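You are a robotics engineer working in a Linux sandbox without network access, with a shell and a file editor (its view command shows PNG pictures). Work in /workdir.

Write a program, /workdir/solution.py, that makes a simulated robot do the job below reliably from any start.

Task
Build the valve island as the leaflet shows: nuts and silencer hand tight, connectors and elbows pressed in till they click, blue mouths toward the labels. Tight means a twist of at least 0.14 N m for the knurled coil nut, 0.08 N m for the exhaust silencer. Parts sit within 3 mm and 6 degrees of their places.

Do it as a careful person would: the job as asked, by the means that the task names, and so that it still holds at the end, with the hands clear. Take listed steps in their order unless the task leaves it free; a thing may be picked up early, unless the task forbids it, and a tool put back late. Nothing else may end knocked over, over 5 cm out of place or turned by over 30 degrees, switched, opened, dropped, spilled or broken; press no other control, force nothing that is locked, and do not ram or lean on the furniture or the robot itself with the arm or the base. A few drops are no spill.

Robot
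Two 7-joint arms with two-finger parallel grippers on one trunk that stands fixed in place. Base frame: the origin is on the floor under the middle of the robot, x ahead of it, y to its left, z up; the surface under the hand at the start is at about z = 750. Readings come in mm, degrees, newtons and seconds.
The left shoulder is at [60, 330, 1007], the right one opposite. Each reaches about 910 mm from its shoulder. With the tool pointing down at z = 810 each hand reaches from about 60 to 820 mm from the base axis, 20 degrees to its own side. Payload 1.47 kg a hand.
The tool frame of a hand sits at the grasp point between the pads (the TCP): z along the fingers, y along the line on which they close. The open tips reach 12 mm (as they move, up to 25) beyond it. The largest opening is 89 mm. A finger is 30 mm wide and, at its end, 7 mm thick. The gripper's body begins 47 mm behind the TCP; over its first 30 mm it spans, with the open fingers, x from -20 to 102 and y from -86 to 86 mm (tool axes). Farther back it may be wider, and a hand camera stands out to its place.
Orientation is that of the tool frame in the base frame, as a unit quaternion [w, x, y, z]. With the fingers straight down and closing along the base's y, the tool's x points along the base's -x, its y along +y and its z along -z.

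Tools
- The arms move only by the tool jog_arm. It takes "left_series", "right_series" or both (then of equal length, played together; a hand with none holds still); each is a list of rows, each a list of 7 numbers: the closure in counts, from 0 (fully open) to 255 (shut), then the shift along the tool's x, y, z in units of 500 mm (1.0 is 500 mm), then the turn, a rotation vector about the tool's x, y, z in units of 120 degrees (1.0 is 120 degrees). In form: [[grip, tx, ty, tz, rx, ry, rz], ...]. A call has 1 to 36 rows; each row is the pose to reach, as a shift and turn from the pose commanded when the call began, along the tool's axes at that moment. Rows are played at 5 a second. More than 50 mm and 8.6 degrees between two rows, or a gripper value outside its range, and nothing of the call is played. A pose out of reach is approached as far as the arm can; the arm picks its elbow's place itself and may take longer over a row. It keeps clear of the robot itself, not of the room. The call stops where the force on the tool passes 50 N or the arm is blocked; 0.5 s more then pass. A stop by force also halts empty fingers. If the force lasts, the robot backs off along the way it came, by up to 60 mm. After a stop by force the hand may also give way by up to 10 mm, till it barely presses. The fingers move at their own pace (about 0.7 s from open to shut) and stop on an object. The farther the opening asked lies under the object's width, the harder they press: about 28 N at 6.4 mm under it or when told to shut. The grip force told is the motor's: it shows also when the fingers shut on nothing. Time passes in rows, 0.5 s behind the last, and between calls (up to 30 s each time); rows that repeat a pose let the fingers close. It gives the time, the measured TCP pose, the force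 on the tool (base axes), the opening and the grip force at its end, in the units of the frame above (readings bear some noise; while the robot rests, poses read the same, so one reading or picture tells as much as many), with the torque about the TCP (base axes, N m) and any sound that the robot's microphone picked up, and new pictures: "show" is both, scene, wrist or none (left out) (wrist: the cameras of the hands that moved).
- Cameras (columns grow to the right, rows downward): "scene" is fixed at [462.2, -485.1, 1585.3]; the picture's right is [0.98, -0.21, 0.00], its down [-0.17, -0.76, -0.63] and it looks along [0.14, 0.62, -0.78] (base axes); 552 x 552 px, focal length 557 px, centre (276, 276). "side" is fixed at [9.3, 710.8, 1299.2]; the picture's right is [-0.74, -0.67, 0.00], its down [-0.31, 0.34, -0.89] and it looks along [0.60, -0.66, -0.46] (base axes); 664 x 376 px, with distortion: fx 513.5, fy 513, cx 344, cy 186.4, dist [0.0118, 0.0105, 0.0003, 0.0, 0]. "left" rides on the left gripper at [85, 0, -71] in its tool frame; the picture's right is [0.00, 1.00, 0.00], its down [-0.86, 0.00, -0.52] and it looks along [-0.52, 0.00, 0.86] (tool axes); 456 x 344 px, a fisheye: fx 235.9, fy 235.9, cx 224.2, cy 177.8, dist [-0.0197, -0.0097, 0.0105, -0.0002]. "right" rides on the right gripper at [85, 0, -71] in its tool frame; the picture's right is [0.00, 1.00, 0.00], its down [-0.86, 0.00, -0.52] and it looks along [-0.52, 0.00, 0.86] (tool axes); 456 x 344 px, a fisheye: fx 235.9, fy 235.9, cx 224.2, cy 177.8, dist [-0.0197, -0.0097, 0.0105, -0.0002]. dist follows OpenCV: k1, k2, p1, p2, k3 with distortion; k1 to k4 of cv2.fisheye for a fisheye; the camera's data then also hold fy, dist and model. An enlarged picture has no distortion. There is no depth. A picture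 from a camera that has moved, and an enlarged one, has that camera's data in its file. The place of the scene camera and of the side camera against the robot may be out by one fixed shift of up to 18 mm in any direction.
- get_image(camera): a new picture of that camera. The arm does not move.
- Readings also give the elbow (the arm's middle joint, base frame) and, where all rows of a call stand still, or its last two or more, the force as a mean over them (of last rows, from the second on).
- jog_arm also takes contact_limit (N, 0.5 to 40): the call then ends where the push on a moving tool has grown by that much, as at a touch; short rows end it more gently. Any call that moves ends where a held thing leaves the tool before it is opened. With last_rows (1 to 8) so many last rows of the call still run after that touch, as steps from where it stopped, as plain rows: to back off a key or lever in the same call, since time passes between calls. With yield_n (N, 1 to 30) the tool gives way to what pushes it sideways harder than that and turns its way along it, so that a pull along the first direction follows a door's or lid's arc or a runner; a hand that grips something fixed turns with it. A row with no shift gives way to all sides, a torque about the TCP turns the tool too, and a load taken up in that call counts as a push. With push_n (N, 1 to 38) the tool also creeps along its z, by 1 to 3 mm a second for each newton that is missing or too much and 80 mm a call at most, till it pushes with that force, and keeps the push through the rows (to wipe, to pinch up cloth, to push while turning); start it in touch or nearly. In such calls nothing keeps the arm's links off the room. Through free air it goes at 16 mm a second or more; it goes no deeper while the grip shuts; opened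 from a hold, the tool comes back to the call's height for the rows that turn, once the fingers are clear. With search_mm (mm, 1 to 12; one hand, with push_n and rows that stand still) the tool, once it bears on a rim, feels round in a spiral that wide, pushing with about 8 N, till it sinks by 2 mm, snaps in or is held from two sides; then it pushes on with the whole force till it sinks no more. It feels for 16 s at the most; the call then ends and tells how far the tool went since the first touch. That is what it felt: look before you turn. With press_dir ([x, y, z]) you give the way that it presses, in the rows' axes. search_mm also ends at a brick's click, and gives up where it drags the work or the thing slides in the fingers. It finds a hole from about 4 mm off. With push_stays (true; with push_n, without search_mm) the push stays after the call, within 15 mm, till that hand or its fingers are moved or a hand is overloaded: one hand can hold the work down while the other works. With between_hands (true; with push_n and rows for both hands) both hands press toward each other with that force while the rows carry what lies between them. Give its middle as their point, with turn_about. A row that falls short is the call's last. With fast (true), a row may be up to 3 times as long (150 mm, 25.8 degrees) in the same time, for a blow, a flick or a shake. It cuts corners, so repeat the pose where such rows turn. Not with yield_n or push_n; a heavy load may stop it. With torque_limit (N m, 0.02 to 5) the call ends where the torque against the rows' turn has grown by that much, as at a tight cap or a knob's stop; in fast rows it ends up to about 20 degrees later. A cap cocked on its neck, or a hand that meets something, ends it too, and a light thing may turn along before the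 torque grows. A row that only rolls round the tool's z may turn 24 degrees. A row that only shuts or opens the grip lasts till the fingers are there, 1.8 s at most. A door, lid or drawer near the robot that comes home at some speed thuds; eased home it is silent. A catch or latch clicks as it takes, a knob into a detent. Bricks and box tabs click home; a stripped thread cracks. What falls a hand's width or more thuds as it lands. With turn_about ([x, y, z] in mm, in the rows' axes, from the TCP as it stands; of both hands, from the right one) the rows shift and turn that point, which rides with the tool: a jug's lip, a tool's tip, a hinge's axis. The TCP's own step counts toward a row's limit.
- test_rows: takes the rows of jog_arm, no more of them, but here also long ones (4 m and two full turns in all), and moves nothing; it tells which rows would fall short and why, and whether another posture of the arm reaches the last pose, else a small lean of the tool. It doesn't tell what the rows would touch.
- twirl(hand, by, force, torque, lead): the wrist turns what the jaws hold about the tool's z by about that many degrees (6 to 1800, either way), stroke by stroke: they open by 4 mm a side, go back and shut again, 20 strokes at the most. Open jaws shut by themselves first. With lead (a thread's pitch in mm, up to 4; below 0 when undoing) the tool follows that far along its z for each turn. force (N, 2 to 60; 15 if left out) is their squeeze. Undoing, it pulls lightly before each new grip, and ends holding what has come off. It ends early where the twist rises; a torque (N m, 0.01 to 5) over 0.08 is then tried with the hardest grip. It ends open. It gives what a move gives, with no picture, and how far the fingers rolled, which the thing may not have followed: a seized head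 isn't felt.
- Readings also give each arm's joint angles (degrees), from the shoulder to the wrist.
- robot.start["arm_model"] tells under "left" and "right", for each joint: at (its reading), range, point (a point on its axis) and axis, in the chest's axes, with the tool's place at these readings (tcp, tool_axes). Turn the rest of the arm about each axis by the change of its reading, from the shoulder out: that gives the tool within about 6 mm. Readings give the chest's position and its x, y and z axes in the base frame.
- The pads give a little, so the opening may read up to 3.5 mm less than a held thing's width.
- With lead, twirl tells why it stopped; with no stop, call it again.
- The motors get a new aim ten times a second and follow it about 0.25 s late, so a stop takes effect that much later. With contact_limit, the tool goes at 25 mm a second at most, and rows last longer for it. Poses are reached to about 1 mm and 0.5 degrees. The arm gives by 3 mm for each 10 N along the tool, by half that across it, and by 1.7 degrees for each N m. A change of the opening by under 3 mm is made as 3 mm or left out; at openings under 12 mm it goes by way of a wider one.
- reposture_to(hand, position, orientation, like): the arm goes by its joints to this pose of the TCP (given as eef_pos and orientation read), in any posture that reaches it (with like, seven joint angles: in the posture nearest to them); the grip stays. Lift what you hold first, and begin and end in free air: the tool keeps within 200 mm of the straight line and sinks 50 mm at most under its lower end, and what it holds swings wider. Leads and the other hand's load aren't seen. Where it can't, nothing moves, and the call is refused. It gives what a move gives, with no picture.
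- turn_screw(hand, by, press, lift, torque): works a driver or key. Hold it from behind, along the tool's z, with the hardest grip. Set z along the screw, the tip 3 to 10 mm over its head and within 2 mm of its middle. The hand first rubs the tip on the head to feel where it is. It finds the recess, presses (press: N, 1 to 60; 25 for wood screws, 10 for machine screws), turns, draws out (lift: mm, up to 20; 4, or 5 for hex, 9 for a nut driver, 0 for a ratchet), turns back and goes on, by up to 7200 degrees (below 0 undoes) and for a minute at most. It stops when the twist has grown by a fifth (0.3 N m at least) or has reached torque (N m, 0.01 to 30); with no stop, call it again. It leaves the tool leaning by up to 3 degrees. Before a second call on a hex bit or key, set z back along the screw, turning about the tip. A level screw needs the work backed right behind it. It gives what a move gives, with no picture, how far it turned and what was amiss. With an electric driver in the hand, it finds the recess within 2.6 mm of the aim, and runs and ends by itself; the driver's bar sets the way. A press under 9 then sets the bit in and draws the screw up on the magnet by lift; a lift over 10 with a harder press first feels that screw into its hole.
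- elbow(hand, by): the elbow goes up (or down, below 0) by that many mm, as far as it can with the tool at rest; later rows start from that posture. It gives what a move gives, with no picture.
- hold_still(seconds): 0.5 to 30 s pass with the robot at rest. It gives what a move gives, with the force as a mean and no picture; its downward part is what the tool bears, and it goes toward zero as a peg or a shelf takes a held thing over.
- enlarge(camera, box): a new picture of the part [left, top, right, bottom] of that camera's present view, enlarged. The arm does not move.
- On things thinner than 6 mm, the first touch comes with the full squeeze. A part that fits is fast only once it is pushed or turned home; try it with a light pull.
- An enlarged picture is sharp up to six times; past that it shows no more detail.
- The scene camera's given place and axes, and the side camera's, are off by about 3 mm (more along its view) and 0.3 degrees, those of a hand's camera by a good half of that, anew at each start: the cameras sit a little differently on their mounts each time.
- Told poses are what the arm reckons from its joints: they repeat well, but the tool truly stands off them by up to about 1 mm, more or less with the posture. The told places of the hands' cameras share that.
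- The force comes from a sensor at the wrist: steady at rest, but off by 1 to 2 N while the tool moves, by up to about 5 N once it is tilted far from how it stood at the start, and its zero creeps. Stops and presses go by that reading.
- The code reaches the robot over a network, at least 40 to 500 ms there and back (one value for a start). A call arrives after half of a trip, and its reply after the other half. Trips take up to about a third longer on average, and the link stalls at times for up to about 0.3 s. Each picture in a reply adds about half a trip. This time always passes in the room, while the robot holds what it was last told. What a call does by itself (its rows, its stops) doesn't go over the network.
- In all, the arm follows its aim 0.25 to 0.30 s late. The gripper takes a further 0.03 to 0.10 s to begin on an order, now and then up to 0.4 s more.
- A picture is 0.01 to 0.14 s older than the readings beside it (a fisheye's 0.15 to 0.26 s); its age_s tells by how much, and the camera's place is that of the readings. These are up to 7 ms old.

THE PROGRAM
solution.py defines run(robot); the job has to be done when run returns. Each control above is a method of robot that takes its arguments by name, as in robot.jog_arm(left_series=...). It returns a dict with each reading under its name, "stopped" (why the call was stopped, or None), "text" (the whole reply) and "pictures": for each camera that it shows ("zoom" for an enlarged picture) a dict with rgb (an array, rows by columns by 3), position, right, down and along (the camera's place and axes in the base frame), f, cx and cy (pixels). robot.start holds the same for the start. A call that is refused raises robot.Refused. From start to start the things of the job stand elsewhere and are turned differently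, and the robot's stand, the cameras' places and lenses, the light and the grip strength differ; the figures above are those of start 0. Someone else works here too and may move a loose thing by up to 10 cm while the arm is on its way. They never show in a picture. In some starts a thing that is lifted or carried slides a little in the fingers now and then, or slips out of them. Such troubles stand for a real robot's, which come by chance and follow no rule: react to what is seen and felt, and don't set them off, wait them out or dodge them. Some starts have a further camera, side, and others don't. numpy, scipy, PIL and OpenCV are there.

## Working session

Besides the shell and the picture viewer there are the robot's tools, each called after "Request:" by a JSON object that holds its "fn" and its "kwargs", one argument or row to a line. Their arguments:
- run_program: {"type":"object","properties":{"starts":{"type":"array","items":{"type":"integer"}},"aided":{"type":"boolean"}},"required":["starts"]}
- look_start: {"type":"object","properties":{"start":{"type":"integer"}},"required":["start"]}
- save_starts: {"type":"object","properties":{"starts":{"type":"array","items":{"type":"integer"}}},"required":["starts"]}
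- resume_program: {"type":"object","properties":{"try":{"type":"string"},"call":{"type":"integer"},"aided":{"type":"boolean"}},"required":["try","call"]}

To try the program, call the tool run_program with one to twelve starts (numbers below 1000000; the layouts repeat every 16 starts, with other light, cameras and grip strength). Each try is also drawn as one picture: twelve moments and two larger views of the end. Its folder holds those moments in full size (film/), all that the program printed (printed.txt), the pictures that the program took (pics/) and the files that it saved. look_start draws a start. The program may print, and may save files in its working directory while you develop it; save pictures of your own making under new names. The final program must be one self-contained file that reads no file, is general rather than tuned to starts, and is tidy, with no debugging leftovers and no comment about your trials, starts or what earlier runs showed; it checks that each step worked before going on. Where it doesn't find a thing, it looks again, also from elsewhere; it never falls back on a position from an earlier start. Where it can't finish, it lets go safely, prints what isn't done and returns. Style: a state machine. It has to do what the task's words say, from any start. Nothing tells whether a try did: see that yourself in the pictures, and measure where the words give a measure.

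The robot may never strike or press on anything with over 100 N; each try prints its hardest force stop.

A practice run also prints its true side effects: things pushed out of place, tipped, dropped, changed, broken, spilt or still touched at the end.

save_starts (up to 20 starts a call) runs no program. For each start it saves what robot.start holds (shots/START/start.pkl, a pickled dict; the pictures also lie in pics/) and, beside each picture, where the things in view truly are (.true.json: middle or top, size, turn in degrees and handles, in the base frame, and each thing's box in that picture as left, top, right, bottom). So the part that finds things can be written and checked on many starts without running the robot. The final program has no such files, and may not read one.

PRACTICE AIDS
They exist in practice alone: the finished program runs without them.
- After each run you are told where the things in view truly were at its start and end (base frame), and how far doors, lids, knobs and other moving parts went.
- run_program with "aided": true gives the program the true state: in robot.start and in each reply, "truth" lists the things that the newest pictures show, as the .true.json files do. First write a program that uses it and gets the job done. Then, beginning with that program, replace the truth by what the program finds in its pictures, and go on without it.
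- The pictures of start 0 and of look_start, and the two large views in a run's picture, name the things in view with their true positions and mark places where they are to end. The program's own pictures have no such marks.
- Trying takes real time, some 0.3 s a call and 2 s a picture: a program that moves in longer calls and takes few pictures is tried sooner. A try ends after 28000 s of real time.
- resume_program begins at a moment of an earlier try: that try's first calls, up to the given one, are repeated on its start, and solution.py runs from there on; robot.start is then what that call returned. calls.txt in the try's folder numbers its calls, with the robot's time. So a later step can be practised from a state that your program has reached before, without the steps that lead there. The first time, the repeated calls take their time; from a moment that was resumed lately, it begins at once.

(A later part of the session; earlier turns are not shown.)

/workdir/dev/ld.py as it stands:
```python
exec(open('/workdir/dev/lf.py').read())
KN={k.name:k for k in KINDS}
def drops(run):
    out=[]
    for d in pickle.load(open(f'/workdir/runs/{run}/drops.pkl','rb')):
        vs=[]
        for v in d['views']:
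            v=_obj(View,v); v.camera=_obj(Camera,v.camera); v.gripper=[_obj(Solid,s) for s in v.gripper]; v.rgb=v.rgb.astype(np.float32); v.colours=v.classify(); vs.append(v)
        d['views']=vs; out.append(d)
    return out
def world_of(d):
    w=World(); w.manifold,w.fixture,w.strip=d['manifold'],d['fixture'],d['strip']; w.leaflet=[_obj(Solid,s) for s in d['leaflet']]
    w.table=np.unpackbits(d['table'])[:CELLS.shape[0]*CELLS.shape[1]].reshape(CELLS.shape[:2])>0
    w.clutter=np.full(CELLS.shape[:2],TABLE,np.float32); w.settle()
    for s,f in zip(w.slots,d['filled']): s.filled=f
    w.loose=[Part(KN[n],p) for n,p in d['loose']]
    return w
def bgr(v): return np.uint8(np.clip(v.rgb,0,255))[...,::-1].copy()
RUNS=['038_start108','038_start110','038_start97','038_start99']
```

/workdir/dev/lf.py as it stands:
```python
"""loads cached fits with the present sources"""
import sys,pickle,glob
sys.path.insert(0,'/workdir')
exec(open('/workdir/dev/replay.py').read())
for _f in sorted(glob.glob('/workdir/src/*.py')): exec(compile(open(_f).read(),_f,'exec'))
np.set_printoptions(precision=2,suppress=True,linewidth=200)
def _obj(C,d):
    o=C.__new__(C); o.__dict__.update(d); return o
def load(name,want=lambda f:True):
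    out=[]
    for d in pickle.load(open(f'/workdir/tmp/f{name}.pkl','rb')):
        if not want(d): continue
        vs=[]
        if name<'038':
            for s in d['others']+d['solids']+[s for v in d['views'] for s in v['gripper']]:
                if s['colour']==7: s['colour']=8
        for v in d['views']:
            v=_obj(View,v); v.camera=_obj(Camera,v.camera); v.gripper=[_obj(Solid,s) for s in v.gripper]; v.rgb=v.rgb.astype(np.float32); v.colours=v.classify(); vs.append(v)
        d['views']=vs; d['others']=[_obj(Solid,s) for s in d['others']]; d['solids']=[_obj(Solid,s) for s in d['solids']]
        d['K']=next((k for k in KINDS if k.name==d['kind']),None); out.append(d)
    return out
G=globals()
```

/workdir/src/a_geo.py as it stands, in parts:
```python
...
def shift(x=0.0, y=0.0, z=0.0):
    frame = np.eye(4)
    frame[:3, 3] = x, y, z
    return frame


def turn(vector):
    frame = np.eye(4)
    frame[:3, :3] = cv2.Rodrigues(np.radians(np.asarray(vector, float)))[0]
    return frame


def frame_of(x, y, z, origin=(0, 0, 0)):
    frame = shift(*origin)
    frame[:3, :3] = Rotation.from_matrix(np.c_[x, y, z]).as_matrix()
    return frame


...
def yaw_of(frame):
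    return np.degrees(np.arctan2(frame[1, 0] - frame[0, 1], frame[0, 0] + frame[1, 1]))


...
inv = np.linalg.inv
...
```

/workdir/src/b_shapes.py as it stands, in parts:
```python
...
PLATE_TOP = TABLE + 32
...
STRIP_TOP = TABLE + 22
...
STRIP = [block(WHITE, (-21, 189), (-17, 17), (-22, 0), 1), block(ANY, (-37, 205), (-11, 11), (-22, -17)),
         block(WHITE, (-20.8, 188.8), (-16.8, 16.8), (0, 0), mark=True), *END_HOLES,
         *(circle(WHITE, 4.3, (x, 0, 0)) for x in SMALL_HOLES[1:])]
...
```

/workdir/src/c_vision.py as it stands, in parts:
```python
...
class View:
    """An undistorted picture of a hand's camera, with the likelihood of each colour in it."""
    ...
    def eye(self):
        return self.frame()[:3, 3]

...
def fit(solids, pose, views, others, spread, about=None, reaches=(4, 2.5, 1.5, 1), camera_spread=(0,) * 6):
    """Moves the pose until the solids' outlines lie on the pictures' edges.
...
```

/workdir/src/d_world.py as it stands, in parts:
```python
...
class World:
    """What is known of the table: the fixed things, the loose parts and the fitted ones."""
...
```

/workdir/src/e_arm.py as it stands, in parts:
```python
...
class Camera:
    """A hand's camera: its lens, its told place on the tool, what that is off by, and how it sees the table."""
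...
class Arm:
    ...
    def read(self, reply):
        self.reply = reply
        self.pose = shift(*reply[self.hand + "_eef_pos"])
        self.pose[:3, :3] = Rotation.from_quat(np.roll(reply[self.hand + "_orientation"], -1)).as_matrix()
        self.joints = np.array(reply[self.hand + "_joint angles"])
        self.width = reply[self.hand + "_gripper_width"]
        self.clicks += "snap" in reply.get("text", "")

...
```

View /workdir/tmp/o.png

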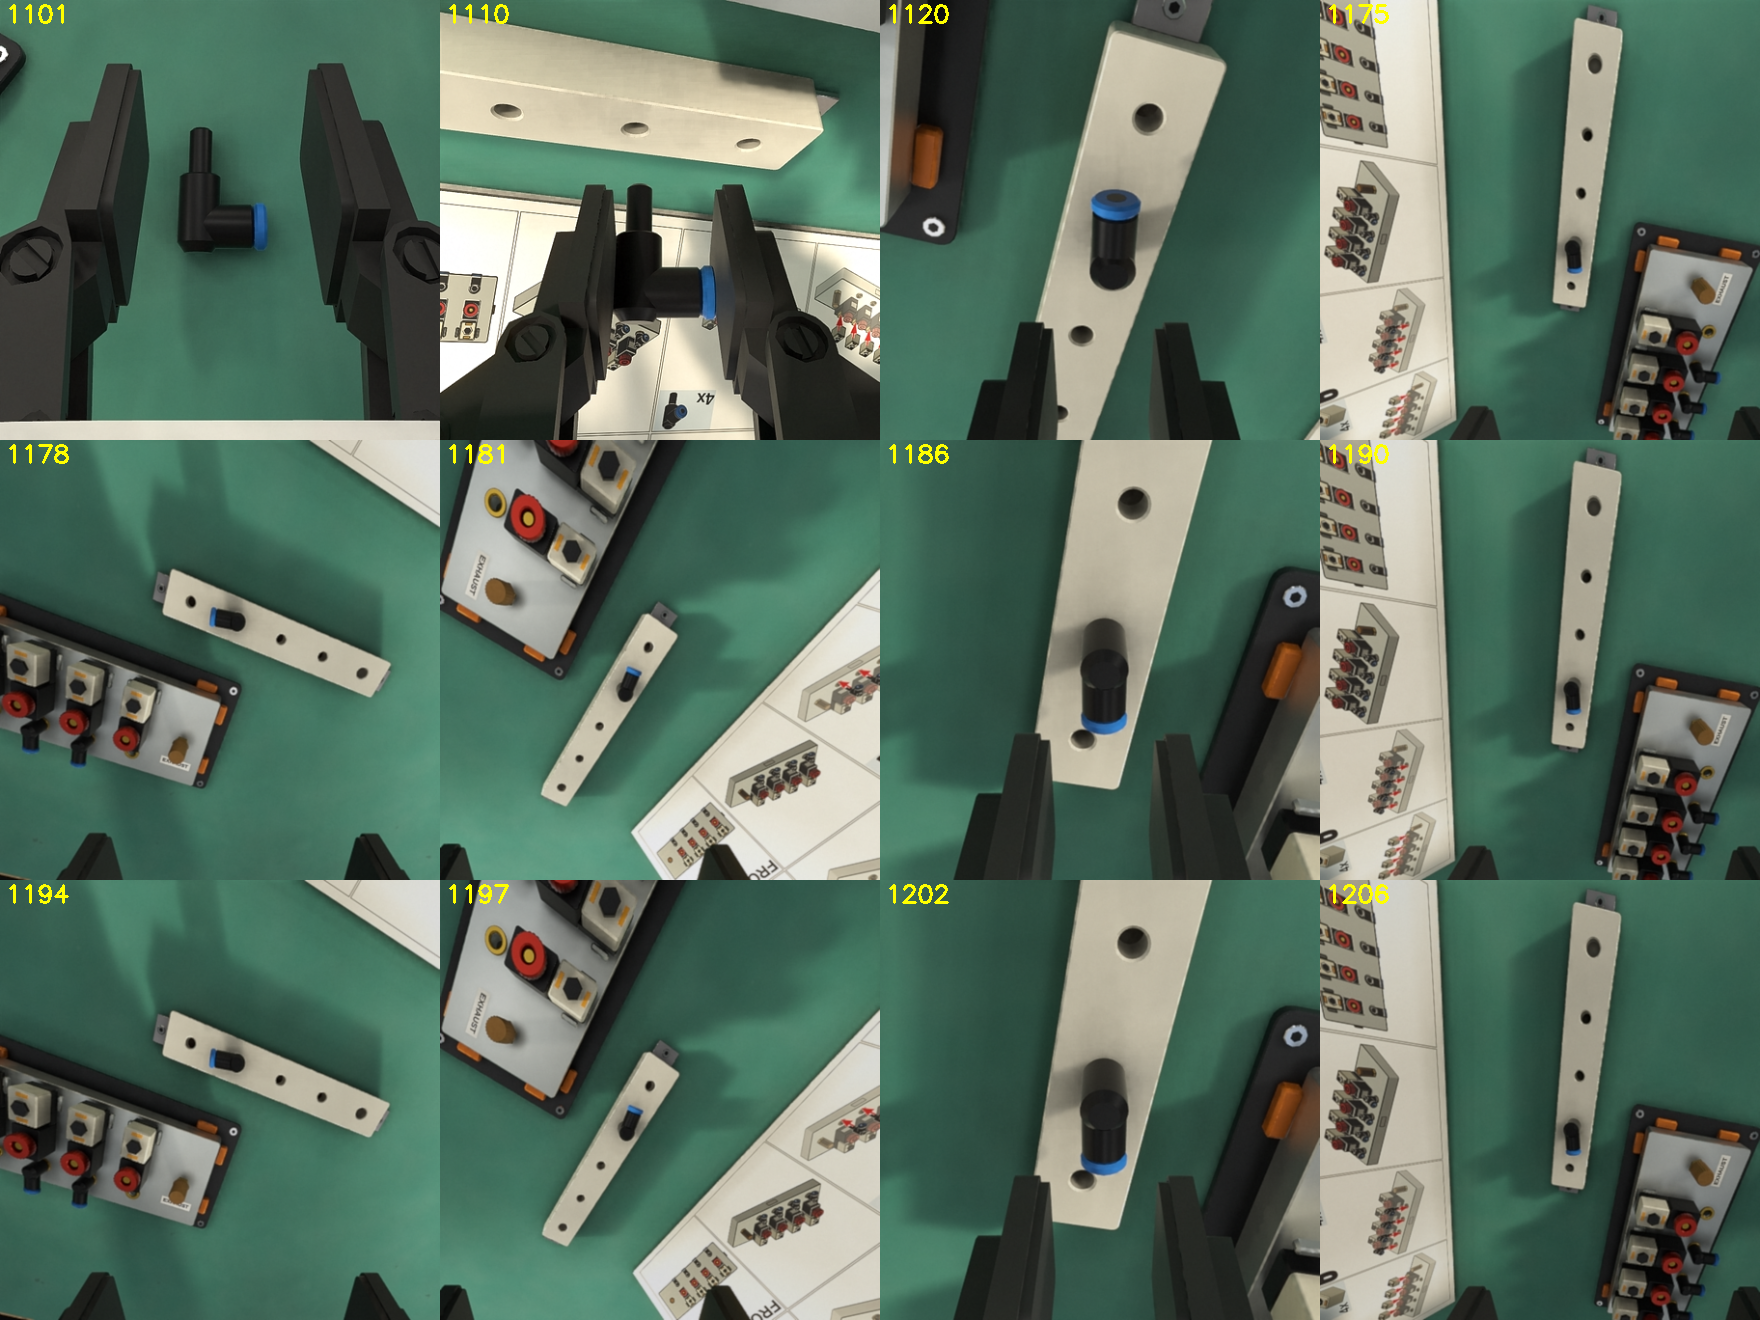

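```bash
cd /workdir; cat > tmp/t52.py <<'E'
exec(open('/workdir/dev/ld.py').read())
import json
d='/workdir/runs/048_start183/pics/'
def pic(n,name='zoom'):
    p=json.load(open(d+f'{n:03d}_{name}.json')); p['rgb']=cv2.imread(d+f'{n:03d}_{name}.png')[...,::-1].copy(); return p
MOUNT=frame_of([0,1,0],[-0.856,0,-0.517],[-0.517,0,0.856],[85,0,-71])
cam=Camera.__new__(Camera); cam.correction=np.eye(4); cam.table=np.array([-0.46,-0.14,4.7],np.float32); cam.mount=MOUNT
def view(n,opening):
    p=pic(n); F=frame_of(p['right'],p['down'],p['along'],p['position'])
    return View(p,F@inv(MOUNT),opening,cam)
if __name__=='__main__':
    print(pic(0,'right').keys(), {k:v for k,v in pic(0,'right').items() if k!='rgb'})
    vs=[view(n,88.8) for n in (1175,1178,1181)]
    w=World(); w.fixture=w.manifold=shift(562,62,PLATE_TOP)@turn(-90*Z)
    best=None
    for yaw in range(-90,-50,4):
        g=shift(679,-135,STRIP_TOP)@turn(yaw*Z)@shift(-42)
        f=fit(STRIP,g,vs,[],(8,8,0,0,0,5),None,(10,6,4,2,1))
        if best is None or f[1]>best[1]: best=f
    for yaw in range(90,130,4):
        g=shift(679,-135,STRIP_TOP)@turn(yaw*Z)@shift(-42)
        f=fit(STRIP,g,vs,[],(8,8,0,0,0,5),None,(10,6,4,2,1))
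        if best is None or f[1]>best[1]: best=f
    print(best[0][:3,3],yaw_of(best[0]),best[1])
    pickle.dump(best[0],open('/workdir/tmp/strip183.pkl','wb'))
    v=view(1186,22)
    pal=np.array([[0,160,0],[0,0,0],[255,255,255],[0,0,255],[255,0,0],[0,255,255],[0,80,160]],np.uint8)
    cv2.imwrite('/workdir/tmp/o.png',np.vstack([np.hstack([cv2.resize(bgr(v),(460,460)),cv2.resize(pal[v.colours[...,:7].argmax(2)],(460,460))]) for v in (view(1186,22),view(1120,22))]))
E
python3 tmp/t52.py
```

```text
dict_keys(['position', 'right', 'down', 'along', 'f', 'cx', 'cy', 'fy', 'dist', 'model', 'age_s', 'rgb']) {'position': [286.8, -122.0, 1157.5], 'right': [0.0016, 1.0, -0.0007], 'down': [0.8556, -0.001, 0.5176], 'along': [0.5176, -0.0016, -0.8556], 'f': 235.9, 'cx': 224.2, 'cy': 177.8, 'fy': 235.9, 'dist': [-0.0197, -0.0097, 0.0105, -0.0002], 'model': 'fisheye', 'age_s': 0.198}
[680.02 -91.42 772.  ] -90.09549638242073 0.5944985151290894
```

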